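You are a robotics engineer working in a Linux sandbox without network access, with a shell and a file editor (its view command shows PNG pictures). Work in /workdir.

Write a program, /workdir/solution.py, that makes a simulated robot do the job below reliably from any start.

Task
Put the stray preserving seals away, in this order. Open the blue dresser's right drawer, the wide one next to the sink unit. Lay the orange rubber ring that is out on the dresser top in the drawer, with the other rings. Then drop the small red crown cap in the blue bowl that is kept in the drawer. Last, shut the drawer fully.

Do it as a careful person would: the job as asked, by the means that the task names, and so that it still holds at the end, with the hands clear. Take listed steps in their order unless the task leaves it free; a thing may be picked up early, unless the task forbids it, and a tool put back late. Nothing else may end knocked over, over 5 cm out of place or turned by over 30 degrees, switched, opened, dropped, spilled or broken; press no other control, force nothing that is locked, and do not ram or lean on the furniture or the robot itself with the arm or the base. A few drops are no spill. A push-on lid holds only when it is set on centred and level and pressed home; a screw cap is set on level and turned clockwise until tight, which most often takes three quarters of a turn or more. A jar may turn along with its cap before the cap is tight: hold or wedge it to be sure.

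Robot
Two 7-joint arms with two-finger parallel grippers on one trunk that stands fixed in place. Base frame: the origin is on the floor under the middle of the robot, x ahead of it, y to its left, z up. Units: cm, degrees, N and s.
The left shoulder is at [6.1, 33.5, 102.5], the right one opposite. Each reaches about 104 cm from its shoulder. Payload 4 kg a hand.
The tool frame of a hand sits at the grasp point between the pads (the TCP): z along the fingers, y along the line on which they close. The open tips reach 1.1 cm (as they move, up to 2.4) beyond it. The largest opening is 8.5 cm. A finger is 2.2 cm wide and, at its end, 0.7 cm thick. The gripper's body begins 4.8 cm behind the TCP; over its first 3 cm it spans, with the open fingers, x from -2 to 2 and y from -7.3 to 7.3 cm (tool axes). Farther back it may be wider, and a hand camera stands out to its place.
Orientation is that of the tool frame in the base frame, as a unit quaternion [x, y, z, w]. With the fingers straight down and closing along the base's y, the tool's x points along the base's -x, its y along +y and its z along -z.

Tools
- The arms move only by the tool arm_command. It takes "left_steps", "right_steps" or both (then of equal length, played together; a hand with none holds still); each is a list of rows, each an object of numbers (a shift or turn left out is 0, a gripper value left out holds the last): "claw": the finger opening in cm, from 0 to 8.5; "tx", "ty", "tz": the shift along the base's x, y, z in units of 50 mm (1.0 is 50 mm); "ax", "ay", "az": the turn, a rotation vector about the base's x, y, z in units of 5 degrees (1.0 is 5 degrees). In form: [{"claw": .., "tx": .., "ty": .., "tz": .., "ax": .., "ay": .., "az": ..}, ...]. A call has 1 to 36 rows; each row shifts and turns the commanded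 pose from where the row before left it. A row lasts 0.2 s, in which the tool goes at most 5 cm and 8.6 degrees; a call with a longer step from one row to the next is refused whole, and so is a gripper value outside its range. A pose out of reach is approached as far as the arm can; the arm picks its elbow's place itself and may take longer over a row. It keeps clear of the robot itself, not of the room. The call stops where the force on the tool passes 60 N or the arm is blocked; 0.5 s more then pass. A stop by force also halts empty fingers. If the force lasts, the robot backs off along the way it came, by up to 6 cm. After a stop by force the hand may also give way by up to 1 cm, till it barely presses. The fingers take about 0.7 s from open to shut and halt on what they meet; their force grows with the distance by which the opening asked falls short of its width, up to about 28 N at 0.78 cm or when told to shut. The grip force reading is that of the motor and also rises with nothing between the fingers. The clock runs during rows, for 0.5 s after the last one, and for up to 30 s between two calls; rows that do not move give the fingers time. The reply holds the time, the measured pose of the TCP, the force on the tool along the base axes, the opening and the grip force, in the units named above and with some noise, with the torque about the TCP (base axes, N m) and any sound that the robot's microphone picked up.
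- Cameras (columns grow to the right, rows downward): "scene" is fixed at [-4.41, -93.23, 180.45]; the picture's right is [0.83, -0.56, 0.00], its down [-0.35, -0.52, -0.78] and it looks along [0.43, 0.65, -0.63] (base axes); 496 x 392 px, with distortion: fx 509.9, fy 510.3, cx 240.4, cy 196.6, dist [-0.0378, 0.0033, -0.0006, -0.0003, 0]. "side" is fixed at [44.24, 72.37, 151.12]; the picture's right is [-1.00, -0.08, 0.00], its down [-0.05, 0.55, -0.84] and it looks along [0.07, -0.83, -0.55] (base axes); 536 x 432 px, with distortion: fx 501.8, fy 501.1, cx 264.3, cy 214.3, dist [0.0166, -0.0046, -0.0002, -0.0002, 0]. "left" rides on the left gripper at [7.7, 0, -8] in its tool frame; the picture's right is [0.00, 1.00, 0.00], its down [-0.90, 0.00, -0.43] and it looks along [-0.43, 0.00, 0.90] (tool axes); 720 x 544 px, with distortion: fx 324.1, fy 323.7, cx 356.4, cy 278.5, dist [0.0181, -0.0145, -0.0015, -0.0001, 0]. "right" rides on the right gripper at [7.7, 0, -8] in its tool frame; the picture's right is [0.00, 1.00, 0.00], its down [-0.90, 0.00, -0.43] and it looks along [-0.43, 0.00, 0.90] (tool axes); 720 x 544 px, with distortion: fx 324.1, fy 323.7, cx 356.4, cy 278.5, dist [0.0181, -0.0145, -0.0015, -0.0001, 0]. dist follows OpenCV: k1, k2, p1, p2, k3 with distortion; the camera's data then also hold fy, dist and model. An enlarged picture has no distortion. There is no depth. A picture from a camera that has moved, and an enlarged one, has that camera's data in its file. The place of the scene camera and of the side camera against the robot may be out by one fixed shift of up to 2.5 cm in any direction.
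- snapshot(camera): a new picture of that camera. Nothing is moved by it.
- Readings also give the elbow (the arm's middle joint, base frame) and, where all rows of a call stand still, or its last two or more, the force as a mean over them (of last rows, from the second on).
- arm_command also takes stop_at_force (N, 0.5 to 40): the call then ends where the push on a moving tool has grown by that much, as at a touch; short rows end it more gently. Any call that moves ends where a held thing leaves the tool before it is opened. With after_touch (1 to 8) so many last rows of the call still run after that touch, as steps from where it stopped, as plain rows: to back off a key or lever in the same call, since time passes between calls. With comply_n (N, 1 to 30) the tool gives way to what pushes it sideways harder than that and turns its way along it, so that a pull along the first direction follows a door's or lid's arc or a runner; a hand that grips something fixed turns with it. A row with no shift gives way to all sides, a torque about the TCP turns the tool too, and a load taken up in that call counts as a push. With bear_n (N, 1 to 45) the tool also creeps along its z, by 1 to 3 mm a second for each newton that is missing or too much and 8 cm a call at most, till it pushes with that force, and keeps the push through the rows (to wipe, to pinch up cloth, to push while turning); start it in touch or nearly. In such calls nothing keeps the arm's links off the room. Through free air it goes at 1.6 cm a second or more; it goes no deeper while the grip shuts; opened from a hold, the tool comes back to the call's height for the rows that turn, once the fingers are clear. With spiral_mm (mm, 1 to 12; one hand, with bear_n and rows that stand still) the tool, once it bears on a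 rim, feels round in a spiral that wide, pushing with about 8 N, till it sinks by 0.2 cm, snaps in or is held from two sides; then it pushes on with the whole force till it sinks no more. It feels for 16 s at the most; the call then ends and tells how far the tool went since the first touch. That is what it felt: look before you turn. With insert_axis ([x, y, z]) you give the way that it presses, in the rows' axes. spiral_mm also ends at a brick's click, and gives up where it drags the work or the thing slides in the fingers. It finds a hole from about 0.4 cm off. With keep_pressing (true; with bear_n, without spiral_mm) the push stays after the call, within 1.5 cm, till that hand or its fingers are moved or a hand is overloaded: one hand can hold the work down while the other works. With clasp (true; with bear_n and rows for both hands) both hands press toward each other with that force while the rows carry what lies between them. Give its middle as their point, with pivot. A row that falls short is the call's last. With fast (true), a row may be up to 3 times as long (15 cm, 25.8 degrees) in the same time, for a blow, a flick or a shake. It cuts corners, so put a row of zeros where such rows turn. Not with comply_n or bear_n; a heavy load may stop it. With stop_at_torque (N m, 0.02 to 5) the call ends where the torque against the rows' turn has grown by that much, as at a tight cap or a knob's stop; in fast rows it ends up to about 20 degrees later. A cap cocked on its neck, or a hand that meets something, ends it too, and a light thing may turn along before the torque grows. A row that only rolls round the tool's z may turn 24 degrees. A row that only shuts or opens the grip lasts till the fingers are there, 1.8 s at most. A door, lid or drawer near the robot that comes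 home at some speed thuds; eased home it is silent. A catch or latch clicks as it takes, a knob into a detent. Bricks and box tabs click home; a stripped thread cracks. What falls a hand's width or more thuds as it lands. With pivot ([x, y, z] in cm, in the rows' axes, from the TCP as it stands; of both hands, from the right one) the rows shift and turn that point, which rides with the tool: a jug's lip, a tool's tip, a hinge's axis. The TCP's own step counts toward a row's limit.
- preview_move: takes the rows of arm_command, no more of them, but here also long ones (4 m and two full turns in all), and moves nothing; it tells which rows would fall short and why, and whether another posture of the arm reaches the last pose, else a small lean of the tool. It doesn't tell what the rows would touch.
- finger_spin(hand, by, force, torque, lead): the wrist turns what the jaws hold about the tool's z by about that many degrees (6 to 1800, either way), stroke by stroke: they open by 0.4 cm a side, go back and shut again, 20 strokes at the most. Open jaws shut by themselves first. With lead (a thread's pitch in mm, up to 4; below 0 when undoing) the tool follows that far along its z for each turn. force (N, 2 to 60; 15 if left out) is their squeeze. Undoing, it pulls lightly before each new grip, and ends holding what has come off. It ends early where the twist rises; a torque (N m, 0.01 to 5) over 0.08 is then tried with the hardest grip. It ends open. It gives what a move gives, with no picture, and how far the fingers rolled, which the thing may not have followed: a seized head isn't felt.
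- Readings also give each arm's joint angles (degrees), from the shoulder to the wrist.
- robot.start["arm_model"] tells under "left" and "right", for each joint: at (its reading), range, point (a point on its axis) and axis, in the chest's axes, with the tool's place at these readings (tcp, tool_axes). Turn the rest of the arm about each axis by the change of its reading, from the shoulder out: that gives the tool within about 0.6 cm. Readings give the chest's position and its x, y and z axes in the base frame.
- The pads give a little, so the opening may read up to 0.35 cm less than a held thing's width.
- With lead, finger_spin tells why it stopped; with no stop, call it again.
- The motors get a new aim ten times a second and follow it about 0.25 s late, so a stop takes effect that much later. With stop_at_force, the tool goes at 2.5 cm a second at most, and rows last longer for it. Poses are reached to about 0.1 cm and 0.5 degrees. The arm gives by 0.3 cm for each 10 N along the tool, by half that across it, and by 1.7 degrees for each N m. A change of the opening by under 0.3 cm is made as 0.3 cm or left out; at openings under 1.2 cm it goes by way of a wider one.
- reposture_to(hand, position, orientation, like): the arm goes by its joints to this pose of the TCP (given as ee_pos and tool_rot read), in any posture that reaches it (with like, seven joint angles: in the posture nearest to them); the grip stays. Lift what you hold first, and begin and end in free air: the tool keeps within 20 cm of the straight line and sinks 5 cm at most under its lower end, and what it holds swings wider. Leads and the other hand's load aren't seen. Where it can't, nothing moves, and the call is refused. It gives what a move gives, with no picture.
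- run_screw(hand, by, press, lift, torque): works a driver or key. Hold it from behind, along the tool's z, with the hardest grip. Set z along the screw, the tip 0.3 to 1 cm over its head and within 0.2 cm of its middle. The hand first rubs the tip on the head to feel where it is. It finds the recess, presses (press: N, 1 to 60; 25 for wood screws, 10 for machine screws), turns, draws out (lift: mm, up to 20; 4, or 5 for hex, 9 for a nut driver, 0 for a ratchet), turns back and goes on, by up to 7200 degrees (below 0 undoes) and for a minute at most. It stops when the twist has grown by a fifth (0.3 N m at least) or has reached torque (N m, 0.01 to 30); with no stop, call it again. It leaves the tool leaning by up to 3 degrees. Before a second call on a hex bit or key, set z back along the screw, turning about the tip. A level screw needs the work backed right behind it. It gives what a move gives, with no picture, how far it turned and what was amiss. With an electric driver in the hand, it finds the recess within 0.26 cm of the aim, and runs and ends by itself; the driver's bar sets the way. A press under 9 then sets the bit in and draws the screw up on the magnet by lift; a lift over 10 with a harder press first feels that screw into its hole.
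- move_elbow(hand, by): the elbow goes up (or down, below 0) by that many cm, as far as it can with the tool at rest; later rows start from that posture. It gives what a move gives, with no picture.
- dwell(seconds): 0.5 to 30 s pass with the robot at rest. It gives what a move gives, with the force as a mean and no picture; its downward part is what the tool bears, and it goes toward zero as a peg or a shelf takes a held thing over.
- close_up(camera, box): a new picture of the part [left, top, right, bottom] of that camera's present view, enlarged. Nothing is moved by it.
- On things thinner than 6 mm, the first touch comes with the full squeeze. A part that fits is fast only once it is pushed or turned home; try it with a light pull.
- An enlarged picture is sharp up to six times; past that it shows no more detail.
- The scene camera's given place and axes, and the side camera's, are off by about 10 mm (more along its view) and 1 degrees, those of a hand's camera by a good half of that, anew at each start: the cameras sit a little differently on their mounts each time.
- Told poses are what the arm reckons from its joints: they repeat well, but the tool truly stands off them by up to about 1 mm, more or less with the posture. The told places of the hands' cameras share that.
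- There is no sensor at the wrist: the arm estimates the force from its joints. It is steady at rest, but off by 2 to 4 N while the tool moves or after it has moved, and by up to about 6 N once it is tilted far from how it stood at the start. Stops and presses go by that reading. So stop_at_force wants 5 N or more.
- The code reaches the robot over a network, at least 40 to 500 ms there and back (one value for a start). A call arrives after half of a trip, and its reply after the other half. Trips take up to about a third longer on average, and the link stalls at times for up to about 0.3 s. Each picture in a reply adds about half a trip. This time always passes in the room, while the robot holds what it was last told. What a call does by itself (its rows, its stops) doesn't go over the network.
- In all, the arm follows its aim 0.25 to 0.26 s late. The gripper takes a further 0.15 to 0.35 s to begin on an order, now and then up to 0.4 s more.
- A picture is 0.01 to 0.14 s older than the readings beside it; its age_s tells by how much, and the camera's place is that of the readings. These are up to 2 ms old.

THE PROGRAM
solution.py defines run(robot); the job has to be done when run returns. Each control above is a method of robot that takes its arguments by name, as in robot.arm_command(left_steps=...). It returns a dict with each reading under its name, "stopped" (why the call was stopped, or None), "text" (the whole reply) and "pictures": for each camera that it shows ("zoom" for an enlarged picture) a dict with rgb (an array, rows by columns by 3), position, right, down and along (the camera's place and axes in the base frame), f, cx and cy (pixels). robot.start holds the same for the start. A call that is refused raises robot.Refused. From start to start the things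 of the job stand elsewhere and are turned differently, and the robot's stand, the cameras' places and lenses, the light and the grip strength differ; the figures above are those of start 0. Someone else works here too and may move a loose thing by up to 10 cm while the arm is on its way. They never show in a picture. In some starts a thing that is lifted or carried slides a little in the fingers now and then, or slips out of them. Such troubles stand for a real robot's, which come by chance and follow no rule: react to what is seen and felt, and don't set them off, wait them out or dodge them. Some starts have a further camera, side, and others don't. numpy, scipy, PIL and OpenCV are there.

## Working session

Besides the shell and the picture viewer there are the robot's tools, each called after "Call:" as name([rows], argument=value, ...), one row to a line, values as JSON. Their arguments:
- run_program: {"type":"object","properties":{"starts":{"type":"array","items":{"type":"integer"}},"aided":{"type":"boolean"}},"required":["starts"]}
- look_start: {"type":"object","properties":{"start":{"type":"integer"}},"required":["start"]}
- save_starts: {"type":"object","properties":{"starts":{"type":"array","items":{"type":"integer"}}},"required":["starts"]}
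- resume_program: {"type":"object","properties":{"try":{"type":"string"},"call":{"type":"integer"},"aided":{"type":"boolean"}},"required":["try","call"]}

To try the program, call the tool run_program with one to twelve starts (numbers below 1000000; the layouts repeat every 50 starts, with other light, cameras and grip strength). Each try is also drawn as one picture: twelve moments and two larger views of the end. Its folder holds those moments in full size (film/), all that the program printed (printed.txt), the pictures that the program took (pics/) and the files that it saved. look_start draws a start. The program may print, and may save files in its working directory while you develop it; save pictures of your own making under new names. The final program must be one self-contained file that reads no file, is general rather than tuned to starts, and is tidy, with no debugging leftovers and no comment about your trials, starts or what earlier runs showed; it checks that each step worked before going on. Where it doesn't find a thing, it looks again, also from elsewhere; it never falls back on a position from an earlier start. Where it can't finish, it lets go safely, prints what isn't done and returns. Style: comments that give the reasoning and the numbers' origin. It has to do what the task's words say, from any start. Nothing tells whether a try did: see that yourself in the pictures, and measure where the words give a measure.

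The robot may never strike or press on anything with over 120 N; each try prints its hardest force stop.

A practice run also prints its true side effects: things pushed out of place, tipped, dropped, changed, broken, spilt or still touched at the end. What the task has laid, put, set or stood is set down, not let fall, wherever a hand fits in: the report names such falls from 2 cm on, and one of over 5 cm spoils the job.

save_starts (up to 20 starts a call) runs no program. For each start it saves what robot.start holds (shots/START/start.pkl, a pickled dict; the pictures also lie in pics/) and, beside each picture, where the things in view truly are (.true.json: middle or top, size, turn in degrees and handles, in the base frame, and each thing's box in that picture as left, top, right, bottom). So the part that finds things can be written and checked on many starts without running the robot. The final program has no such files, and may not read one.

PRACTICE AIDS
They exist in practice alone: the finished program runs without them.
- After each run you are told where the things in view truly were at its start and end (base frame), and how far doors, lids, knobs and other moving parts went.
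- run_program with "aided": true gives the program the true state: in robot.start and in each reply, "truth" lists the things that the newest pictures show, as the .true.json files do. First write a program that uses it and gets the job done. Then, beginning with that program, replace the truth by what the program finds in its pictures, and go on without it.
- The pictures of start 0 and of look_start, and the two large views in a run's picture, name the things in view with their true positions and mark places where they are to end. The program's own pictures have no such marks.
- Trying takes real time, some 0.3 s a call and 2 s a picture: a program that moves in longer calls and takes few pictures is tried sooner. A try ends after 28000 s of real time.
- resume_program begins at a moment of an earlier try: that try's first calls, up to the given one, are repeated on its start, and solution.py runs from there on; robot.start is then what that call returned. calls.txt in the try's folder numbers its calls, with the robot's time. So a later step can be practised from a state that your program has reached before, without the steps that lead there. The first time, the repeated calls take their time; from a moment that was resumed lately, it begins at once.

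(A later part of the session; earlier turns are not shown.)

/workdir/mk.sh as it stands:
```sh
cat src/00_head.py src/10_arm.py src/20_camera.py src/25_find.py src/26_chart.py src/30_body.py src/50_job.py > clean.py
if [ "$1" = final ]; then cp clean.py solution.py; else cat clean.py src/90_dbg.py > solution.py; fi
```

View /workdir/v/c3015.png

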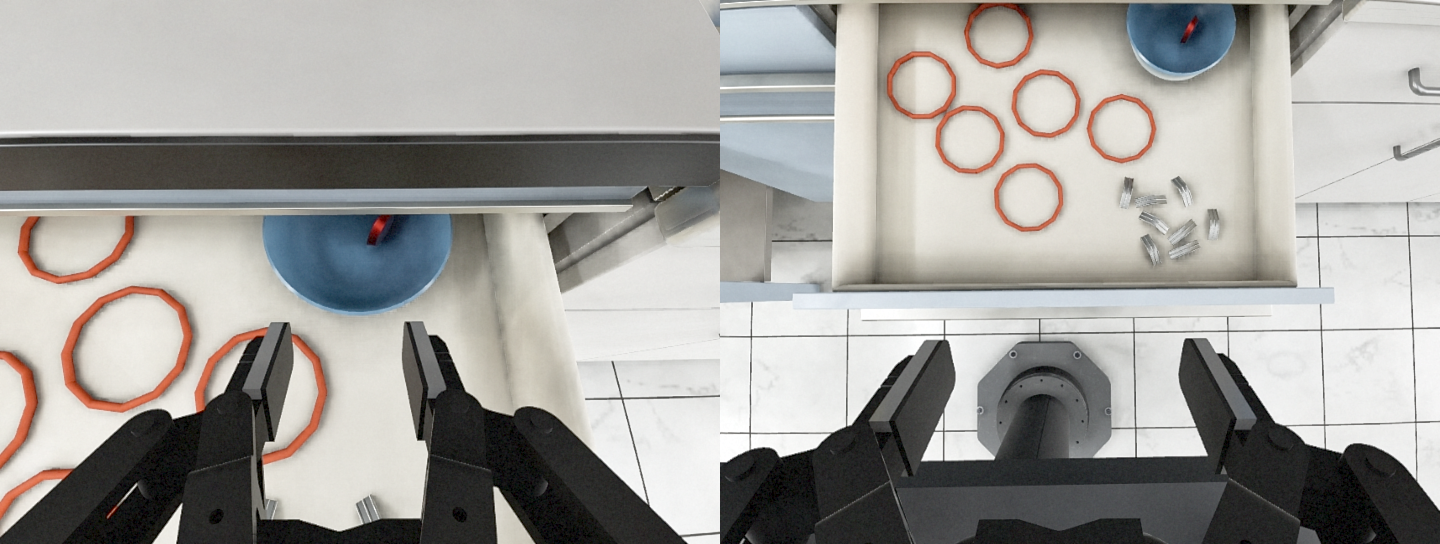

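Call:
run_program(starts=[3024,3025,3026,3027,3028,3029,3030,3031,3032,3033,3034,3035], aided=false)

```text
start 3024: the program ran to its end; ended at 206 s after 102 calls; force stops 0; side effects: none; picture: runs/028_start3024/film.png
truly, at the start (base frame, cm): dresser right drawer middle [79.5, -9.1, 75.0], slid to 0.0 (shut 0.0, open 32.2); rubber jar ring middle [68.9, 26.8, 89.3], turned -45.0 degrees; red crown cap middle [74.5, 0.1, 89.3], turned -91.0 degrees
truly, at the end (base frame, cm): dresser right drawer middle [79.5, -9.1, 75.0], slid to -0.0 (shut 0.0, open 32.2); rubber jar ring middle [77.0, 8.9, 73.9], turned -45.0 degrees; red crown cap middle [94.7, -22.0, 74.3], turned -107.0 degrees
truly, parts that move: dresser right drawer slides from 0 (shut) to 322 (open) mm: 0 at the start, 0 to 308.1 on the way, -0 at the end; descaler spray trigger turns from 0 (shut) to 22 (open) degrees: -0 at the start, -0 to -0 on the way, -0 at the end; dresser right door turns from 0 (shut) to 95 (open) degrees: 0 at the start, 0 to 0 on the way, -0 at the end; glass cleaner trigger turns from 0 (shut) to 22 (open) degrees: -0 at the start, -0 to -0 on the way, -0 at the end; dresser upper left door turns from 0 (shut) to 95 (open) degrees: 0 at the start, 0 to 0 on the way, 0 at the end; pegs drawer slides from 0 (shut) to 130 (open) mm: 0 at the start, 0 to 0 on the way, 0 at the end; labels drawer slides from 0 (shut) to 130 (open) mm: 0 at the start, 0 to 0 on the way, 0 at the end; dresser upper right door turns from 0 (shut) to 95 (open) degrees: 0 at the start, 0 to 0 on the way, 0 at the end
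Done: the ring and the cap are put away and the drawer is shut.

start 3025: the program ran to its end; ended at 293 s after 124 calls; force stops 0; side effects: none; picture: runs/028_start3025/film.png
truly, at the start (base frame, cm): dresser right drawer middle [89.5, 0.8, 75.0], slid to 0.0 (shut 0.0, open 32.2); rubber jar ring middle [90.3, 8.6, 89.3], turned 80.0 degrees; red crown cap middle [100.0, 19.2, 89.3], turned -124.0 degrees
truly, at the end (base frame, cm): dresser right drawer middle [89.5, 0.8, 75.0], slid to -0.0 (shut 0.0, open 32.2); rubber jar ring middle [86.5, 17.7, 73.9], turned 107.0 degrees; red crown cap middle [101.0, -15.5, 74.3], turned -135.0 degrees
truly, parts that move: dresser right drawer slides from 0 (shut) to 322 (open) mm: 0 at the start, 0 to 308.6 on the way, -0 at the end; dresser right door turns from 0 (shut) to 95 (open) degrees: 0 at the start, 0 to 0 on the way, -0 at the end; glass cleaner trigger turns from 0 (shut) to 22 (open) degrees: -0 at the start, -0 to -0 on the way, -0 at the end; descaler spray trigger turns from 0 (shut) to 22 (open) degrees: -0 at the start, -0 to -0 on the way, -0 at the end; pegs drawer slides from 0 (shut) to 130 (open) mm: 0 at the start, 0 to 0 on the way, 0 at the end; dresser left drawer slides from 0 (shut) to 322 (open) mm: 0 at the start, 0 to 0 on the way, 0 at the end; labels drawer slides from 0 (shut) to 130 (open) mm: 0 at the start, 0 to 0 on the way, 0 at the end; sink drawer slides from 0 (shut) to 334 (open) mm: 0 at the start, 0 to 0 on the way, 0 at the end
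Done: the ring and the cap are put away and the drawer is shut.

start 3026: the program ran to its end; ended at 246 s after 112 calls; force stops 0; side effects: none; picture: runs/028_start3026/film.png
truly, at the start (base frame, cm): dresser right drawer middle [89.5, 0.9, 75.0], slid to 0.0 (shut 0.0, open 32.2); rubber jar ring middle [85.7, 11.6, 89.3], turned -103.0 degrees; red crown cap middle [97.3, 8.1, 89.3], turned -100.0 degrees
truly, at the end (base frame, cm): dresser right drawer middle [89.5, 0.9, 75.0], slid to -0.0 (shut 0.0, open 32.2); rubber jar ring middle [86.1, 16.5, 73.9], turned -74.0 degrees; red crown cap middle [104.9, -14.3, 74.3], turned -118.0 degrees
truly, parts that move: dresser right drawer slides from 0 (shut) to 322 (open) mm: 0 at the start, 0 to 308.4 on the way, -0 at the end; dresser right door turns from 0 (shut) to 95 (open) degrees: 0 at the start, 0 to 0 on the way, -0 at the end; descaler spray trigger turns from 0 (shut) to 22 (open) degrees: -0 at the start, -0 to -0 on the way, -0 at the end; pegs drawer slides from 0 (shut) to 130 (open) mm: 0 at the start, 0 to 0 on the way, 0 at the end; labels drawer slides from 0 (shut) to 130 (open) mm: 0 at the start, 0 to 0 on the way, 0 at the end; dresser left drawer slides from 0 (shut) to 322 (open) mm: 0 at the start, 0 to 0 on the way, 0 at the end; clips drawer slides from 0 (shut) to 130 (open) mm: 0 at the start, 0 to 0 on the way, 0 at the end; glass cleaner trigger turns from 0 (shut) to 22 (open) degrees: -0 at the start, -0 to -0 on the way, -0 at the end
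Done: the ring and the cap are put away and the drawer is shut.

start 3027: the program ran to its end; ended at 306 s after 142 calls; force stops 0; side effects: none; picture: runs/028_start3027/film.png
truly, at the start (base frame, cm): dresser right drawer middle [84.5, -14.2, 75.0], slid to 0.0 (shut 0.0, open 32.2); rubber jar ring middle [89.6, 9.7, 89.3], turned -50.0 degrees; red crown cap middle [82.6, -0.4, 89.3], turned 92.0 degrees
truly, at the end (base frame, cm): dresser right drawer middle [84.5, -14.2, 75.0], slid to -0.0 (shut 0.0, open 32.2); rubber jar ring middle [92.0, -21.3, 73.9], turned -44.0 degrees; red crown cap middle [101.6, -28.8, 74.3], turned 104.0 degrees
truly, parts that move: dresser right drawer slides from 0 (shut) to 322 (open) mm: 0 at the start, 0 to 308.3 on the way, -0 at the end; dresser right door turns from 0 (shut) to 95 (open) degrees: 0 at the start, 0 to 0 on the way, -0 at the end; descaler spray trigger turns from 0 (shut) to 22 (open) degrees: -0 at the start, -0 to -0 on the way, -0 at the end; pegs drawer slides from 0 (shut) to 130 (open) mm: 0 at the start, 0 to 0 on the way, 0 at the end; labels drawer slides from 0 (shut) to 130 (open) mm: 0 at the start, 0 to 0 on the way, 0 at the end; dresser left drawer slides from 0 (shut) to 322 (open) mm: 0 at the start, 0 to 0 on the way, 0 at the end; glass cleaner trigger turns from 0 (shut) to 22 (open) degrees: -0 at the start, -0 to -0 on the way, -0 at the end; bike cleaner trigger turns from 0 (shut) to 22 (open) degrees: -0 at the start, -0 to -0 on the way, -0 at the end
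Done: the ring and the cap are put away and the drawer is shut.

start 3028: the program ran to its end; ended at 246 s after 113 calls; force stops 0; side effects: none; picture: runs/028_start3028/film.png
truly, at the start (base frame, cm): dresser right drawer middle [74.5, -4.1, 75.0], slid to 0.0 (shut 0.0, open 32.2); rubber jar ring middle [64.6, 16.1, 89.3], turned 30.0 degrees; red crown cap middle [61.8, -5.9, 89.3], turned 58.0 degrees; sponge middle [68.6, 47.0, 90.6]; descaler spray middle [80.0, 35.6, 100.0], turned 180.0 degrees
truly, at the end (base frame, cm): dresser right drawer middle [74.5, -4.1, 75.0], slid to -0.0 (shut 0.0, open 32.2); rubber jar ring middle [71.7, 13.6, 73.9], turned 37.0 degrees; red crown cap middle [91.6, -19.4, 74.3], turned 16.0 degrees
truly, parts that move: dresser right drawer slides from 0 (shut) to 322 (open) mm: 0 at the start, 0 to 309.2 on the way, -0 at the end; glass cleaner trigger turns from 0 (shut) to 22 (open) degrees: -0 at the start, -0 to -0 on the way, -0 at the end; dresser right door turns from 0 (shut) to 95 (open) degrees: 0 at the start, 0 to 0 on the way, -0 at the end; descaler spray trigger turns from 0 (shut) to 22 (open) degrees: -0 at the start, -0 to -0 on the way, -0 at the end; pegs drawer slides from 0 (shut) to 130 (open) mm: 0 at the start, 0 to 0 on the way, 0 at the end; dresser left drawer slides from 0 (shut) to 322 (open) mm: 0 at the start, 0 to 0 on the way, 0 at the end; sink drawer slides from 0 (shut) to 334 (open) mm: 0 at the start, 0 to 0 on the way, 0 at the end
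Trouble: the cap no longer lies where it was seen.
Done: the ring and the cap are put away and the drawer is shut.

start 3029: the program ran to its end; ended at 221 s after 114 calls; force stops 0; side effects: none; picture: runs/028_start3029/film.png
truly, at the start (base frame, cm): dresser right drawer middle [79.5, 0.8, 75.0], slid to 0.0 (shut 0.0, open 32.2); rubber jar ring middle [86.3, 16.4, 89.3], turned -96.0 degrees; red crown cap middle [75.2, 8.7, 89.3], turned 7.0 degrees
truly, at the end (base frame, cm): dresser right drawer middle [79.5, 0.8, 75.0], slid to -0.0 (shut 0.0, open 32.2); rubber jar ring middle [87.6, -6.5, 73.9], turned -93.0 degrees; red crown cap middle [96.1, -14.4, 74.3], turned -6.0 degrees
truly, parts that move: dresser right drawer slides from 0 (shut) to 322 (open) mm: 0 at the start, 0 to 308.9 on the way, -0 at the end; descaler spray trigger turns from 0 (shut) to 22 (open) degrees: -0 at the start, -0 to -0 on the way, -0 at the end; dresser right door turns from 0 (shut) to 95 (open) degrees: 0 at the start, 0 to 0 on the way, -0 at the end; pegs drawer slides from 0 (shut) to 130 (open) mm: 0 at the start, 0 to 0 on the way, 0 at the end; dresser left drawer slides from 0 (shut) to 322 (open) mm: 0 at the start, 0 to 0 on the way, 0 at the end; labels drawer slides from 0 (shut) to 130 (open) mm: 0 at the start, 0 to 0 on the way, 0 at the end; glass cleaner trigger turns from 0 (shut) to 22 (open) degrees: -0 at the start, -0 to -0 on the way, -0 at the end; sink drawer slides from 0 (shut) to 334 (open) mm: 0 at the start, 0 to 0 on the way, 0 at the end
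Done: the ring and the cap are put away and the drawer is shut.

start 3030: the program ran to its end; ended at 249 s after 119 calls; force stops 0; side effects: none; picture: runs/028_start3030/film.png
truly, at the start (base frame, cm): dresser right drawer middle [84.5, -4.2, 75.0], slid to 0.0 (shut 0.0, open 32.2); rubber jar ring middle [95.2, 10.0, 89.3], turned -47.0 degrees; red crown cap middle [81.4, 10.0, 89.3], turned 83.0 degrees
truly, at the end (base frame, cm): dresser right drawer middle [84.5, -4.2, 75.0], slid to -0.0 (shut 0.0, open 32.2); rubber jar ring middle [81.0, 12.3, 73.9], turned -34.0 degrees; red crown cap middle [98.7, -18.6, 74.3], turned 81.0 degrees
truly, parts that move: dresser right drawer slides from 0 (shut) to 322 (open) mm: 0 at the start, 0 to 309.1 on the way, -0 at the end; descaler spray trigger turns from 0 (shut) to 22 (open) degrees: -0 at the start, -0 to -0 on the way, -0 at the end; dresser left drawer slides from 0 (shut) to 322 (open) mm: 0 at the start, 0 to 0 on the way, 0 at the end; dresser right door turns from 0 (shut) to 95 (open) degrees: 0 at the start, 0 to 0 on the way, -0 at the end; glass cleaner trigger turns from 0 (shut) to 22 (open) degrees: -0 at the start, -0 to -0 on the way, -0 at the end; sink drawer slides from 0 (shut) to 334 (open) mm: 0 at the start, 0 to 0 on the way, 0 at the end
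Done: the ring and the cap are put away and the drawer is shut.

start 3031: the program ran to its end; ended at 210 s after 109 calls; force stops 0; side effects: none; picture: runs/028_start3031/film.png
truly, at the start (base frame, cm): dresser right drawer middle [79.5, 0.9, 75.0], slid to 0.0 (shut 0.0, open 32.2); rubber jar ring middle [83.2, 24.2, 89.3], turned -53.0 degrees; red crown cap middle [82.1, 8.6, 89.3], turned 6.0 degrees
truly, at the end (base frame, cm): dresser right drawer middle [79.5, 0.9, 75.0], slid to -0.0 (shut 0.0, open 32.2); rubber jar ring middle [89.1, -6.6, 73.9], turned -45.0 degrees; red crown cap middle [98.8, -15.1, 74.3], turned 5.0 degrees
truly, parts that move: dresser right drawer slides from 0 (shut) to 322 (open) mm: 0 at the start, 0 to 308.1 on the way, -0 at the end; dresser right door turns from 0 (shut) to 95 (open) degrees: 0 at the start, 0 to 0 on the way, -0 at the end; descaler spray trigger turns from 0 (shut) to 22 (open) degrees: -0 at the start, -0 to -0 on the way, -0 at the end; pegs drawer slides from 0 (shut) to 130 (open) mm: 0 at the start, 0 to 0 on the way, 0 at the end; labels drawer slides from 0 (shut) to 130 (open) mm: 0 at the start, 0 to 0 on the way, 0 at the end; dresser left drawer slides from 0 (shut) to 322 (open) mm: 0 at the start, 0 to 0 on the way, 0 at the end; glass cleaner trigger turns from 0 (shut) to 22 (open) degrees: -0 at the start, -0 to -0 on the way, -0 at the end; sink drawer slides from 0 (shut) to 334 (open) mm: 0 at the start, 0 to 0 on the way, 0 at the end
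Done: the ring and the cap are put away and the drawer is shut.

start 3032: the program ran to its end; ended at 296 s after 146 calls; force stops 0; side effects: none; picture: runs/028_start3032/film.png
truly, at the start (base frame, cm): dresser right drawer middle [79.5, 0.8, 75.0], slid to 0.0 (shut 0.0, open 32.2); rubber jar ring middle [74.7, 31.0, 89.3], turned -123.0 degrees; red crown cap middle [78.6, 13.7, 89.3], turned -152.0 degrees
truly, at the end (base frame, cm): dresser right drawer middle [79.5, 0.8, 75.0], slid to -0.0 (shut 0.0, open 32.2); rubber jar ring middle [77.0, 18.8, 73.9], turned -116.0 degrees; red crown cap middle [92.3, -14.1, 74.3], turned -151.0 degrees; kernel bowl middle [92.3, -13.9, 75.7], turned -42.0 degrees
truly, parts that move: dresser right drawer slides from 0 (shut) to 322 (open) mm: 0 at the start, 0 to 310.5 on the way, -0 at the end; dresser right door turns from 0 (shut) to 95 (open) degrees: 0 at the start, 0 to 0 on the way, -0 at the end; descaler spray trigger turns from 0 (shut) to 22 (open) degrees: -0 at the start, -0 to -0 on the way, -0 at the end; glass cleaner trigger turns from 0 (shut) to 22 (open) degrees: -0 at the start, -0 to -0 on the way, -0 at the end; dresser left drawer slides from 0 (shut) to 322 (open) mm: 0 at the start, 0 to 0 on the way, 0 at the end; pegs drawer slides from 0 (shut) to 130 (open) mm: 0 at the start, 0 to 0 on the way, 0 at the end; bike cleaner trigger turns from 0 (shut) to 22 (open) degrees: -0 at the start, -0 to -0 on the way, -0 at the end; dresser upper right door turns from 0 (shut) to 95 (open) degrees: 0 at the start, 0 to 0 on the way, 0 at the end
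Trouble: the cap slipped out of the fingers.
Trouble: the cap no longer lies where it was seen.
Done: the ring and the cap are put away and the drawer is shut.

start 3033: the program ran to its end; ended at 256 s after 116 calls; force stops 0; side effects: none; picture: runs/028_start3033/film.png
truly, at the start (base frame, cm): dresser right drawer middle [89.5, -9.2, 75.0], slid to 0.0 (shut 0.0, open 32.2); rubber jar ring middle [81.8, 25.1, 89.3], turned -102.0 degrees; red crown cap middle [79.6, -4.3, 89.3], turned -112.0 degrees
truly, at the end (base frame, cm): dresser right drawer middle [89.5, -9.2, 75.0], slid to -0.0 (shut 0.0, open 32.2); rubber jar ring middle [87.2, 8.5, 73.9], turned -75.0 degrees; red crown cap middle [107.3, -22.4, 74.3], turned -116.0 degrees; kernel bowl middle [108.0, -22.3, 75.7], turned -179.0 degrees
truly, parts that move: dresser right drawer slides from 0 (shut) to 322 (open) mm: 0 at the start, 0 to 308 on the way, -0 at the end; descaler spray trigger turns from 0 (shut) to 22 (open) degrees: -0 at the start, -0 to -0 on the way, -0 at the end; dresser left drawer slides from 0 (shut) to 322 (open) mm: 0 at the start, 0 to 0 on the way, 0 at the end; dresser right door turns from 0 (shut) to 95 (open) degrees: 0 at the start, 0 to 0 on the way, -0 at the end; glass cleaner trigger turns from 0 (shut) to 22 (open) degrees: -0 at the start, -0 to -0 on the way, -0 at the end; pegs drawer slides from 0 (shut) to 130 (open) mm: 0 at the start, 0 to 0 on the way, 0 at the end; sink drawer slides from 0 (shut) to 334 (open) mm: 0 at the start, 0 to 0 on the way, 0 at the end
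Done: the ring and the cap are put away and the drawer is shut.

start 3034: the program ran to its end; ended at 216 s after 102 calls; force stops 0; side effects: none; picture: runs/028_start3034/film.png
truly, at the start (base frame, cm): dresser right drawer middle [79.5, -9.1, 75.0], slid to 0.0 (shut 0.0, open 32.2); rubber jar ring middle [76.0, 5.5, 89.3], turned 15.0 degrees; red crown cap middle [90.2, 1.4, 89.3], turned -15.0 degrees
truly, at the end (base frame, cm): dresser right drawer middle [79.5, -9.1, 75.0], slid to -0.0 (shut 0.0, open 32.2); rubber jar ring middle [76.3, 7.5, 73.9], turned 45.0 degrees; red crown cap middle [91.9, -26.5, 74.3], turned -44.0 degrees
truly, parts that move: dresser right drawer slides from 0 (shut) to 322 (open) mm: 0 at the start, 0 to 310 on the way, -0 at the end; descaler spray trigger turns from 0 (shut) to 22 (open) degrees: -0 at the start, -0 to -0 on the way, -0 at the end; dresser right door turns from 0 (shut) to 95 (open) degrees: 0 at the start, 0 to 0 on the way, -0 at the end; glass cleaner trigger turns from 0 (shut) to 22 (open) degrees: -0 at the start, -0 to -0 on the way, -0 at the end; dresser upper left door turns from 0 (shut) to 95 (open) degrees: 0 at the start, 0 to 0 on the way, 0 at the end; pegs drawer slides from 0 (shut) to 130 (open) mm: 0 at the start, 0 to 0 on the way, 0 at the end; labels drawer slides from 0 (shut) to 130 (open) mm: 0 at the start, 0 to 0 on the way, 0 at the end; dresser upper right door turns from 0 (shut) to 95 (open) degrees: 0 at the start, 0 to 0 on the way, 0 at the end
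Done: the ring and the cap are put away and the drawer is shut.

start 3035: the program ran to its end; ended at 204 s after 101 calls; force stops 0; side effects: none; picture: runs/028_start3035/film.png
truly, at the start (base frame, cm): dresser right drawer middle [74.5, -4.2, 75.0], slid to 0.0 (shut 0.0, open 32.2); rubber jar ring middle [77.8, 13.6, 89.3], turned 6.0 degrees; red crown cap middle [68.0, 7.1, 89.3], turned -8.0 degrees; descaler spray trigger middle [80.0, 38.7, 106.2], turned to -0.0 degrees (shut 0.0, open 22.0); descaler spray middle [80.0, 35.6, 100.0], turned 180.0 degrees; sponge middle [68.6, 47.0, 90.6]
truly, at the end (base frame, cm): dresser right drawer middle [74.5, -4.2, 75.0], slid to -0.0 (shut 0.0, open 32.2); rubber jar ring middle [71.4, 12.6, 73.9], turned 44.0 degrees; red crown cap middle [87.2, -18.1, 74.3], turned -38.0 degrees
truly, parts that move: dresser right drawer slides from 0 (shut) to 322 (open) mm: 0 at the start, 0 to 308.9 on the way, -0 at the end; descaler spray trigger turns from 0 (shut) to 22 (open) degrees: -0 at the start, -0 to -0 on the way, -0 at the end; dresser right door turns from 0 (shut) to 95 (open) degrees: 0 at the start, 0 to 0 on the way, -0 at the end; dresser left drawer slides from 0 (shut) to 322 (open) mm: 0 at the start, 0 to 0 on the way, 0 at the end; glass cleaner trigger turns from 0 (shut) to 22 (open) degrees: -0 at the start, -0 to -0 on the way, -0 at the end; sink drawer slides from 0 (shut) to 334 (open) mm: 0 at the start, 0 to 0 on the way, 0 at the end
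Done: the ring and the cap are put away and the drawer is shut.
```

Call:
run_program(starts=[3036,3037,3038,3039,3040,3041,3042,3043,3044,3045,3046,3047], aided=false)

```text
start 3036: the program ran to its end; ended at 297 s after 126 calls; force stops 0; side effects: none; picture: runs/029_start3036/film.png
truly, at the start (base frame, cm): dresser right drawer middle [89.5, 0.8, 75.0], slid to 0.0 (shut 0.0, open 32.2); rubber jar ring middle [96.8, 10.5, 89.3], turned 47.0 degrees; red crown cap middle [79.4, 0.9, 89.3], turned 167.0 degrees
truly, at the end (base frame, cm): dresser right drawer middle [89.5, 0.8, 75.0], slid to -0.0 (shut 0.0, open 32.2); rubber jar ring middle [86.2, 16.2, 73.9], turned 76.0 degrees; red crown cap middle [104.2, -16.1, 74.3], turned 172.0 degrees
truly, parts that move: dresser right drawer slides from 0 (shut) to 322 (open) mm: 0 at the start, 0 to 307.4 on the way, -0 at the end; dresser right door turns from 0 (shut) to 95 (open) degrees: 0 at the start, 0 to 0 on the way, -0 at the end; glass cleaner trigger turns from 0 (shut) to 22 (open) degrees: -0 at the start, -0 to -0 on the way, -0 at the end; descaler spray trigger turns from 0 (shut) to 22 (open) degrees: -0 at the start, -0 to -0 on the way, -0 at the end; dresser upper right door turns from 0 (shut) to 95 (open) degrees: 0 at the start, 0 to 0 on the way, 0 at the end; dresser left drawer slides from 0 (shut) to 322 (open) mm: 0 at the start, 0 to 0 on the way, 0 at the end; sink drawer slides from 0 (shut) to 334 (open) mm: 0 at the start, 0 to 0 on the way, 0 at the end; bike cleaner trigger turns from 0 (shut) to 22 (open) degrees: -0 at the start, -0 to -0 on the way, -0 at the end
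Done: the ring and the cap are put away and the drawer is shut.

start 3037: the program ran to its end; ended at 406 s after 181 calls; force stops 0; side effects: none; picture: runs/029_start3037/film.png
truly, at the start (base frame, cm): dresser right drawer middle [74.5, 15.8, 75.0], slid to 0.0 (shut 0.0, open 32.2); rubber jar ring middle [84.5, 36.5, 89.3], turned 165.0 degrees; red crown cap middle [87.5, 19.9, 89.3], turned -63.0 degrees
truly, at the end (base frame, cm): dresser right drawer middle [74.5, 15.8, 75.0], slid to -0.0 (shut 0.0, open 32.2); rubber jar ring middle [82.1, 8.3, 73.9], turned 165.0 degrees; red crown cap middle [92.6, 2.8, 74.3], turned -59.0 degrees; kernel bowl middle [93.6, 2.7, 75.7], turned 15.0 degrees
truly, parts that move: dresser right drawer slides from 0 (shut) to 322 (open) mm: 0 at the start, 0 to 311.1 on the way, -0 at the end; bike cleaner trigger turns from 0 (shut) to 22 (open) degrees: -0 at the start, -0 to -0 on the way, -0 at the end; dresser right door turns from 0 (shut) to 95 (open) degrees: 0 at the start, 0 to 0 on the way, -0 at the end; dresser left drawer slides from 0 (shut) to 322 (open) mm: 0 at the start, 0 to 0 on the way, 0 at the end; dresser upper right door turns from 0 (shut) to 95 (open) degrees: 0 at the start, 0 to 0 on the way, 0 at the end; sink drawer slides from 0 (shut) to 334 (open) mm: 0 at the start, 0 to 0 on the way, 0 at the end; descaler spray trigger turns from 0 (shut) to 22 (open) degrees: -0 at the start, -0 to -0 on the way, -0 at the end; pegs drawer slides from 0 (shut) to 130 (open) mm: 0 at the start, 0 to 0 on the way, 0 at the end
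Trouble: the cap no longer lies where it was seen.
Done: the ring and the cap are put away and the drawer is shut.

start 3038: the program ran to its end; ended at 257 s after 126 calls; force stops 0; side effects: none; picture: runs/029_start3038/film.png
truly, at the start (base frame, cm): dresser right drawer middle [84.5, 5.8, 75.0], slid to 0.0 (shut 0.0, open 32.2); rubber jar ring middle [93.1, 18.0, 89.3], turned -53.0 degrees; red crown cap middle [73.1, 14.9, 89.3], turned -161.0 degrees
truly, at the end (base frame, cm): dresser right drawer middle [84.5, 5.8, 75.0], slid to -0.0 (shut 0.0, open 32.2); rubber jar ring middle [82.2, 23.3, 73.9], turned -46.0 degrees; red crown cap middle [95.4, -7.9, 74.3], turned -160.0 degrees
truly, parts that move: dresser right drawer slides from 0 (shut) to 322 (open) mm: 0 at the start, 0 to 310 on the way, -0 at the end; dresser right door turns from 0 (shut) to 95 (open) degrees: 0 at the start, 0 to 0 on the way, -0 at the end; dresser upper right door turns from 0 (shut) to 95 (open) degrees: 0 at the start, 0 to 0 on the way, 0 at the end; descaler spray trigger turns from 0 (shut) to 22 (open) degrees: -0 at the start, -0 to -0 on the way, -0 at the end; glass cleaner trigger turns from 0 (shut) to 22 (open) degrees: -0 at the start, -0 to -0 on the way, -0 at the end; dresser left drawer slides from 0 (shut) to 322 (open) mm: 0 at the start, 0 to 0 on the way, 0 at the end; sink drawer slides from 0 (shut) to 334 (open) mm: 0 at the start, 0 to 0 on the way, 0 at the end; bike cleaner trigger turns from 0 (shut) to 22 (open) degrees: -0 at the start, -0 to -0 on the way, -0 at the end
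Done: the ring and the cap are put away and the drawer is shut.

start 3039: the program ran to its end; ended at 214 s after 100 calls; force stops 0; side effects: none; picture: runs/029_start3039/film.png
truly, at the start (base frame, cm): dresser right drawer middle [74.5, -4.1, 75.0], slid to 0.0 (shut 0.0, open 32.2); rubber jar ring middle [74.5, 15.7, 89.3], turned 173.0 degrees; red crown cap middle [87.1, -4.3, 89.3], turned 107.0 degrees
truly, at the end (base frame, cm): dresser right drawer middle [74.5, -4.1, 75.0], slid to -0.0 (shut 0.0, open 32.2); rubber jar ring middle [84.1, -11.9, 73.9], turned 166.0 degrees; red crown cap middle [92.7, -21.6, 74.3], turned 89.0 degrees
truly, parts that move: dresser right drawer slides from 0 (shut) to 322 (open) mm: 0 at the start, 0 to 308.9 on the way, -0 at the end; dresser right door turns from 0 (shut) to 95 (open) degrees: 0 at the start, 0 to 0 on the way, -0 at the end; dresser left drawer slides from 0 (shut) to 322 (open) mm: 0 at the start, 0 to 0 on the way, 0 at the end; descaler spray trigger turns from 0 (shut) to 22 (open) degrees: -0 at the start, -0 to -0 on the way, -0 at the end; pegs drawer slides from 0 (shut) to 130 (open) mm: 0 at the start, 0 to 0 on the way, 0 at the end; glass cleaner trigger turns from 0 (shut) to 22 (open) degrees: -0 at the start, -0 to -0 on the way, -0 at the end; sink drawer slides from 0 (shut) to 334 (open) mm: 0 at the start, 0 to 0 on the way, 0 at the end; bike cleaner trigger turns from 0 (shut) to 22 (open) degrees: -0 at the start, -0 to -0 on the way, -0 at the end
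Done: the ring and the cap are put away and the drawer is shut.

start 3040: the program ran to its end; ended at 308 s after 130 calls; force stops 0; side effects: none; picture: runs/029_start3040/film.png
truly, at the start (base frame, cm): dresser right drawer middle [84.5, -4.1, 75.0], slid to 0.0 (shut 0.0, open 32.2); rubber jar ring middle [90.8, 0.1, 89.3], turned -137.0 degrees; red crown cap middle [81.6, 22.9, 89.3], turned 93.0 degrees
truly, at the end (base frame, cm): dresser right drawer middle [84.5, -4.1, 75.0], slid to -0.0 (shut 0.0, open 32.2); rubber jar ring middle [81.2, 12.9, 73.9], turned -124.0 degrees; red crown cap middle [98.5, -15.7, 74.3], turned 82.0 degrees
truly, parts that move: dresser right drawer slides from 0 (shut) to 322 (open) mm: 0 at the start, 0 to 308.3 on the way, -0 at the end; dresser right door turns from 0 (shut) to 95 (open) degrees: 0 at the start, 0 to 0 on the way, -0 at the end; descaler spray trigger turns from 0 (shut) to 22 (open) degrees: -0 at the start, -0 to -0 on the way, -0 at the end; glass cleaner trigger turns from 0 (shut) to 22 (open) degrees: -0 at the start, -0 to -0 on the way, -0 at the end; dresser left drawer slides from 0 (shut) to 322 (open) mm: 0 at the start, 0 to 0 on the way, 0 at the end; sink drawer slides from 0 (shut) to 334 (open) mm: 0 at the start, 0 to 0 on the way, 0 at the end
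Done: the ring and the cap are put away and the drawer is shut.

start 3041: the program ran to its end; ended at 274 s after 124 calls; force stops 0; side effects: none; picture: runs/029_start3041/film.png
truly, at the start (base frame, cm): dresser right drawer middle [66.2, 53.3, 75.0], slid to 0.0 (shut 0.0, open 32.2); rubber jar ring middle [50.8, 72.2, 89.3], turned -172.0 degrees; red crown cap middle [68.0, 63.5, 89.3], turned 150.0 degrees; descaler spray middle [41.9, 85.3, 100.0], turned -135.0 degrees; sponge middle [25.9, 85.3, 90.6]
truly, at the end (base frame, cm): dresser right drawer middle [66.2, 53.3, 75.0], slid to -0.0 (shut 0.0, open 32.2); rubber jar ring middle [52.3, 59.5, 73.9], turned -138.0 degrees; red crown cap middle [83.1, 51.4, 74.3], turned 153.0 degrees
truly, parts that move: dresser right drawer slides from 0 (shut) to 322 (open) mm: 0 at the start, 0 to 265.4 on the way, -0 at the end; dresser right door turns from 0 (shut) to 95 (open) degrees: 0 at the start, 0 to 0 on the way, -0 at the end; sink left door turns from 0 (shut) to 95 (open) degrees: 0 at the start, 0 to 0 on the way, 0 at the end; sink drawer slides from 0 (shut) to 334 (open) mm: 0 at the start, 0 to 0 on the way, 0 at the end; dresser upper right door turns from 0 (shut) to 95 (open) degrees: 0 at the start, 0 to 0 on the way, 0 at the end; glass cleaner trigger turns from 0 (shut) to 22 (open) degrees: -0 at the start, -0 to -0 on the way, -0 at the end; descaler spray trigger turns from 0 (shut) to 22 (open) degrees: -0 at the start, -0 to -0 on the way, -0 at the end; dresser left drawer slides from 0 (shut) to 322 (open) mm: 0 at the start, 0 to 0 on the way, 0 at the end
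Trouble: the dresser was not seen.
Trouble: the cap no longer lies where it was seen.
Done: the ring and the cap are put away and the drawer is shut.

start 3042: the program ran to its end; ended at 351 s after 150 calls; force stops 0; side effects: none; picture: runs/029_start3042/film.png
truly, at the start (base frame, cm): dresser right drawer middle [71.0, -27.3, 75.0], slid to 0.0 (shut 0.0, open 32.2); rubber jar ring middle [65.2, -19.5, 89.3], turned 44.0 degrees; red crown cap middle [82.1, -1.1, 89.3], turned 55.0 degrees; glass cleaner trigger middle [53.4, -59.6, 101.6], turned to -0.0 degrees (shut 0.0, open 22.0)
truly, at the end (base frame, cm): dresser right drawer middle [71.0, -27.3, 75.0], slid to -0.0 (shut 0.0, open 32.2); rubber jar ring middle [79.3, -13.8, 73.9], turned 75.0 degrees; red crown cap middle [71.1, -51.5, 74.3], turned 39.0 degrees; kernel bowl middle [71.2, -52.6, 75.7], turned -37.0 degrees
truly, parts that move: dresser right drawer slides from 0 (shut) to 322 (open) mm: 0 at the start, 0 to 310.9 on the way, -0 at the end; glass cleaner trigger turns from 0 (shut) to 22 (open) degrees: -0 at the start, -0 to -0 on the way, -0 at the end; dresser right door turns from 0 (shut) to 95 (open) degrees: 0 at the start, 0 to 0 on the way, -0 at the end; dresser upper right door turns from 0 (shut) to 95 (open) degrees: 0 at the start, 0 to 0 on the way, 0 at the end; sink drawer slides from 0 (shut) to 334 (open) mm: 0 at the start, 0 to 0 on the way, 0 at the end; descaler spray trigger turns from 0 (shut) to 22 (open) degrees: -0 at the start, -0 to -0 on the way, -0 at the end; dresser left drawer slides from 0 (shut) to 322 (open) mm: 0 at the start, 0 to 0 on the way, 0 at the end
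Trouble: a finger came down on something beside the ring.
Trouble: a finger came down on something beside the ring.
Trouble: a finger came down on something beside the ring.
Done: the ring and the cap are put away and the drawer is shut.

start 3043: the program ran to its end; ended at 290 s after 144 calls; force stops 0; side effects: none; picture: runs/029_start3043/film.png
truly, at the start (base frame, cm): dresser right drawer middle [76.8, 21.5, 75.0], slid to 0.0 (shut 0.0, open 32.2); rubber jar ring middle [70.4, 46.1, 89.3], turned 116.0 degrees; red crown cap middle [65.2, 18.8, 89.3], turned -22.0 degrees; descaler spray trigger middle [50.4, 55.7, 106.2], turned to -0.0 degrees (shut 0.0, open 22.0); descaler spray middle [52.6, 53.5, 100.0], turned -135.0 degrees; sponge middle [36.5, 53.5, 90.6]; clothes peg middle [71.5, 55.9, 113.9], turned 37.0 degrees; pegs drawer middle [70.0, 58.0, 116.3], slid to 0.0 (shut 0.0, open 13.0); clothes peg middle [68.2, 60.0, 113.9], turned 29.0 degrees; labels drawer middle [60.1, 67.9, 116.3], slid to 0.0 (shut 0.0, open 13.0)
truly, at the end (base frame, cm): dresser right drawer middle [76.8, 21.5, 75.0], slid to -0.0 (shut 0.0, open 32.2); rubber jar ring middle [87.9, 22.1, 73.9], turned 118.0 degrees; red crown cap middle [101.0, 20.7, 74.3], turned -16.0 degrees
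truly, parts that move: dresser right drawer slides from 0 (shut) to 322 (open) mm: 0 at the start, 0 to 308.2 on the way, -0 at the end; descaler spray trigger turns from 0 (shut) to 22 (open) degrees: -0 at the start, -0 to -0 on the way, -0 at the end; pegs drawer slides from 0 (shut) to 130 (open) mm: 0 at the start, 0 to 0 on the way, 0 at the end; labels drawer slides from 0 (shut) to 130 (open) mm: 0 at the start, 0 to 0 on the way, 0 at the end; clips drawer slides from 0 (shut) to 130 (open) mm: 0 at the start, 0 to 0 on the way, 0 at the end; dresser left drawer slides from 0 (shut) to 322 (open) mm: 0 at the start, 0 to 0 on the way, 0 at the end; dresser upper left door turns from 0 (shut) to 95 (open) degrees: 0 at the start, 0 to 0 on the way, 0 at the end; dresser right door turns from 0 (shut) to 95 (open) degrees: 0 at the start, 0 to 0 on the way, -0 at the end
Trouble: the dresser was not seen.
Done: the ring and the cap are put away and the drawer is shut.

start 3044: the program ran to its end; ended at 244 s after 112 calls; force stops 0; side effects: none; picture: runs/029_start3044/film.png
truly, at the start (base frame, cm): dresser right drawer middle [79.5, -4.2, 75.0], slid to 0.0 (shut 0.0, open 32.2); rubber jar ring middle [73.8, 24.0, 89.3], turned -126.0 degrees; red crown cap middle [89.1, 5.3, 89.3], turned 59.0 degrees
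truly, at the end (base frame, cm): dresser right drawer middle [79.5, -4.2, 75.0], slid to -0.0 (shut 0.0, open 32.2); rubber jar ring middle [77.4, 13.6, 73.9], turned -128.0 degrees; red crown cap middle [89.2, -21.9, 74.3], turned 32.0 degrees
truly, parts that move: dresser right drawer slides from 0 (shut) to 322 (open) mm: 0 at the start, 0 to 309.4 on the way, -0 at the end; dresser right door turns from 0 (shut) to 95 (open) degrees: 0 at the start, 0 to 0 on the way, 0 at the end; descaler spray trigger turns from 0 (shut) to 22 (open) degrees: -0 at the start, -0 to -0 on the way, -0 at the end; pegs drawer slides from 0 (shut) to 130 (open) mm: 0 at the start, 0 to 0 on the way, 0 at the end; dresser left drawer slides from 0 (shut) to 322 (open) mm: 0 at the start, 0 to 0 on the way, 0 at the end; labels drawer slides from 0 (shut) to 130 (open) mm: 0 at the start, 0 to 0 on the way, 0 at the end; glass cleaner trigger turns from 0 (shut) to 22 (open) degrees: -0 at the start, -0 to -0 on the way, -0 at the end; sink drawer slides from 0 (shut) to 334 (open) mm: 0 at the start, 0 to 0 on the way, 0 at the end
Done: the ring and the cap are put away and the drawer is shut.

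start 3045: the program ran to its end; ended at 242 s after 105 calls; force stops 0; side effects: none; picture: runs/029_start3045/film.png
truly, at the start (base frame, cm): dresser right drawer middle [74.5, -4.1, 75.0], slid to 0.0 (shut 0.0, open 32.2); rubber jar ring middle [66.9, 34.3, 89.3], turned 77.0 degrees; red crown cap middle [83.4, 10.1, 89.3], turned 18.0 degrees; descaler spray trigger middle [80.0, 38.7, 106.2], turned to -0.0 degrees (shut 0.0, open 22.0); sponge middle [68.6, 47.0, 90.6]
truly, at the end (base frame, cm): dresser right drawer middle [74.5, -4.1, 75.0], slid to -0.0 (shut 0.0, open 32.2); rubber jar ring middle [70.9, 12.1, 73.9], turned 88.0 degrees; red crown cap middle [90.5, -17.5, 74.3], turned 18.0 degrees
truly, parts that move: dresser right drawer slides from 0 (shut) to 322 (open) mm: 0 at the start, 0 to 310.2 on the way, -0 at the end; descaler spray trigger turns from 0 (shut) to 22 (open) degrees: -0 at the start, -0 to -0 on the way, -0 at the end; dresser right door turns from 0 (shut) to 95 (open) degrees: 0 at the start, 0 to 0 on the way, -0 at the end; glass cleaner trigger turns from 0 (shut) to 22 (open) degrees: -0 at the start, -0 to -0 on the way, -0 at the end; dresser left drawer slides from 0 (shut) to 322 (open) mm: 0 at the start, 0 to 0 on the way, 0 at the end
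Done: the ring and the cap are put away and the drawer is shut.

start 3046: the program ran to its end; ended at 268 s after 113 calls; force stops 0; side effects: none; picture: runs/029_start3046/film.png
truly, at the start (base frame, cm): dresser right drawer middle [84.5, -9.1, 75.0], slid to 0.0 (shut 0.0, open 32.2); rubber jar ring middle [81.4, 4.8, 89.3], turned -4.0 degrees; red crown cap middle [88.9, -6.0, 89.3], turned -175.0 degrees
truly, at the end (base frame, cm): dresser right drawer middle [84.5, -9.1, 75.0], slid to -0.0 (shut 0.0, open 32.2); rubber jar ring middle [92.8, -16.6, 73.9], turned -8.0 degrees; red crown cap middle [100.9, -24.6, 74.3], turned 178.0 degrees
truly, parts that move: dresser right drawer slides from 0 (shut) to 322 (open) mm: 0 at the start, 0 to 308.4 on the way, -0 at the end; descaler spray trigger turns from 0 (shut) to 22 (open) degrees: -0 at the start, -0 to -0 on the way, -0 at the end; dresser right door turns from 0 (shut) to 95 (open) degrees: 0 at the start, 0 to 0 on the way, -0 at the end; dresser upper right door turns from 0 (shut) to 95 (open) degrees: 0 at the start, 0 to 0 on the way, 0 at the end; pegs drawer slides from 0 (shut) to 130 (open) mm: 0 at the start, 0 to 0 on the way, 0 at the end; sink drawer slides from 0 (shut) to 334 (open) mm: 0 at the start, 0 to 0 on the way, 0 at the end; glass cleaner trigger turns from 0 (shut) to 22 (open) degrees: -0 at the start, -0 to -0 on the way, -0 at the end; labels drawer slides from 0 (shut) to 130 (open) mm: 0 at the start, 0 to 0 on the way, 0 at the end
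Trouble: the cap no longer lies where it was seen.
Done: the ring and the cap are put away and the drawer is shut.

start 3047: the program ran to its end; ended at 314 s after 145 calls; force stops 0; side effects: none; picture: runs/029_start3047/film.png
truly, at the start (base frame, cm): dresser right drawer middle [79.5, -9.2, 75.0], slid to 0.0 (shut 0.0, open 32.2); rubber jar ring middle [87.1, 18.2, 89.3], turned 5.0 degrees; red crown cap middle [82.8, -3.2, 89.3], turned -88.0 degrees
truly, at the end (base frame, cm): dresser right drawer middle [79.5, -9.2, 75.0], slid to -0.0 (shut 0.0, open 32.2); rubber jar ring middle [87.7, -16.2, 73.9], turned 14.0 degrees; red crown cap middle [97.8, -25.1, 74.3], turned -87.0 degrees
truly, parts that move: dresser right drawer slides from 0 (shut) to 322 (open) mm: 0 at the start, 0 to 307.6 on the way, -0 at the end; dresser right door turns from 0 (shut) to 95 (open) degrees: 0 at the start, 0 to 0 on the way, -0 at the end; descaler spray trigger turns from 0 (shut) to 22 (open) degrees: -0 at the start, -0 to -0 on the way, -0 at the end; dresser left drawer slides from 0 (shut) to 322 (open) mm: 0 at the start, 0 to 0 on the way, 0 at the end; glass cleaner trigger turns from 0 (shut) to 22 (open) degrees: -0 at the start, -0 to -0 on the way, -0 at the end
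Trouble: the cap no longer lies where it was seen.
Done: the ring and the cap are put away and the drawer is shut.
```

```bash
cd /workdir && ls runs/029_start3042/pics | grep png | tr '\n' ' '; sed -n 40,100p runs/029_start3042/calls.txt | cut -c1-120 | tr '\n' ';'
```

```text
000_left.png 000_right.png 000_scene.png 000_side.png 046_right.png 050_right.png 055_right.png 058_right.png 067_right.png 072_right.png 075_right.png 083_right.png 088_right.png 090_right.png 099_right.png 105_right.png 107_right.png 117_right.png 125_right.png 131_right.png 140_left.png 143_left.png 153_left.png 158_left.png 187_right.png 40 105.2 s arm_command;41 105.7 s snapshot;42 108.8 s arm_command;43 111.1 s arm_command;44 113.9 s arm_command;45 115.9 s reposture_to;46 118.1 s reposture_to;47 119.2 s arm_command;48 119.7 s snapshot;49 125.7 s arm_command;50 128.5 s reposture_to;51 129.6 s arm_command;52 130.0 s snapshot;53 132.6 s arm_command;54 132.9 s snapshot;55 136.1 s arm_command;56 138.2 s arm_command;57 141.0 s arm_command;58 143.0 s reposture_to;59 145.1 s reposture_to;60 146.1 s arm_command;61 146.5 s snapshot;62 151.6 s arm_command;63 154.4 s reposture_to;64 155.5 s arm_command;65 155.9 s snapshot;66 158.4 s arm_command;67 158.8 s snapshot;68 162.1 s arm_command;69 164.2 s arm_command;70 167.2 s arm_command;71 169.2 s reposture_to;72 171.3 s reposture_to;73 172.4 s arm_command;74 172.8 s snapshot;75 177.8 s arm_command;76 180.6 s reposture_to;77 183.4 s reposture_to;78 184.5 s arm_command;79 184.8 s snapshot;80 187.4 s arm_command;81 187.7 s snapshot;82 190.9 s arm_command;83 192.1 s arm_command;84 193.6 s arm_command;85 194.9 s arm_command;86 196.3 s arm_command;87 199.1 s arm_command;88 202.4 s arm_command;89 202.8 s snapshot;90 206.7 s arm_command;91 209.5 s arm_command;92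 210.6 s arm_command;93 212.1 s arm_command;94 213.3 s arm_command;95 215.0 s arm_command;96 215.4 s snapshot;97 218.9 s arm_command;98 221.3 s reposture_to;99 223.9 s reposture_to;100 225.0 s arm_command;
```

View /workdir/runs/029_start3042/film.png

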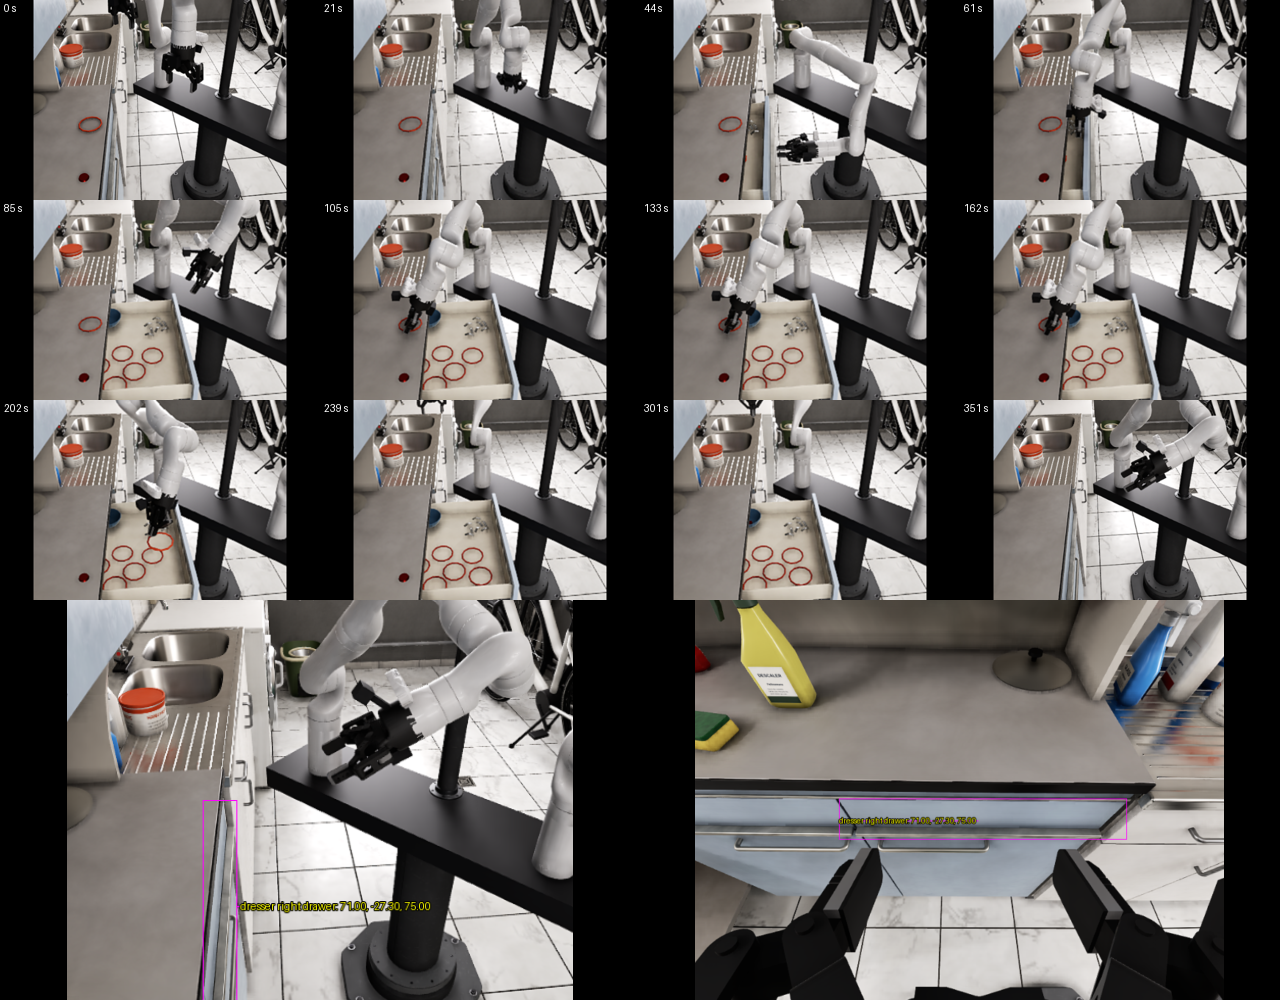

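```bash
cd /workdir && cp solution.py final_v4.py && sh mk.sh
```

```text
(no output)
```

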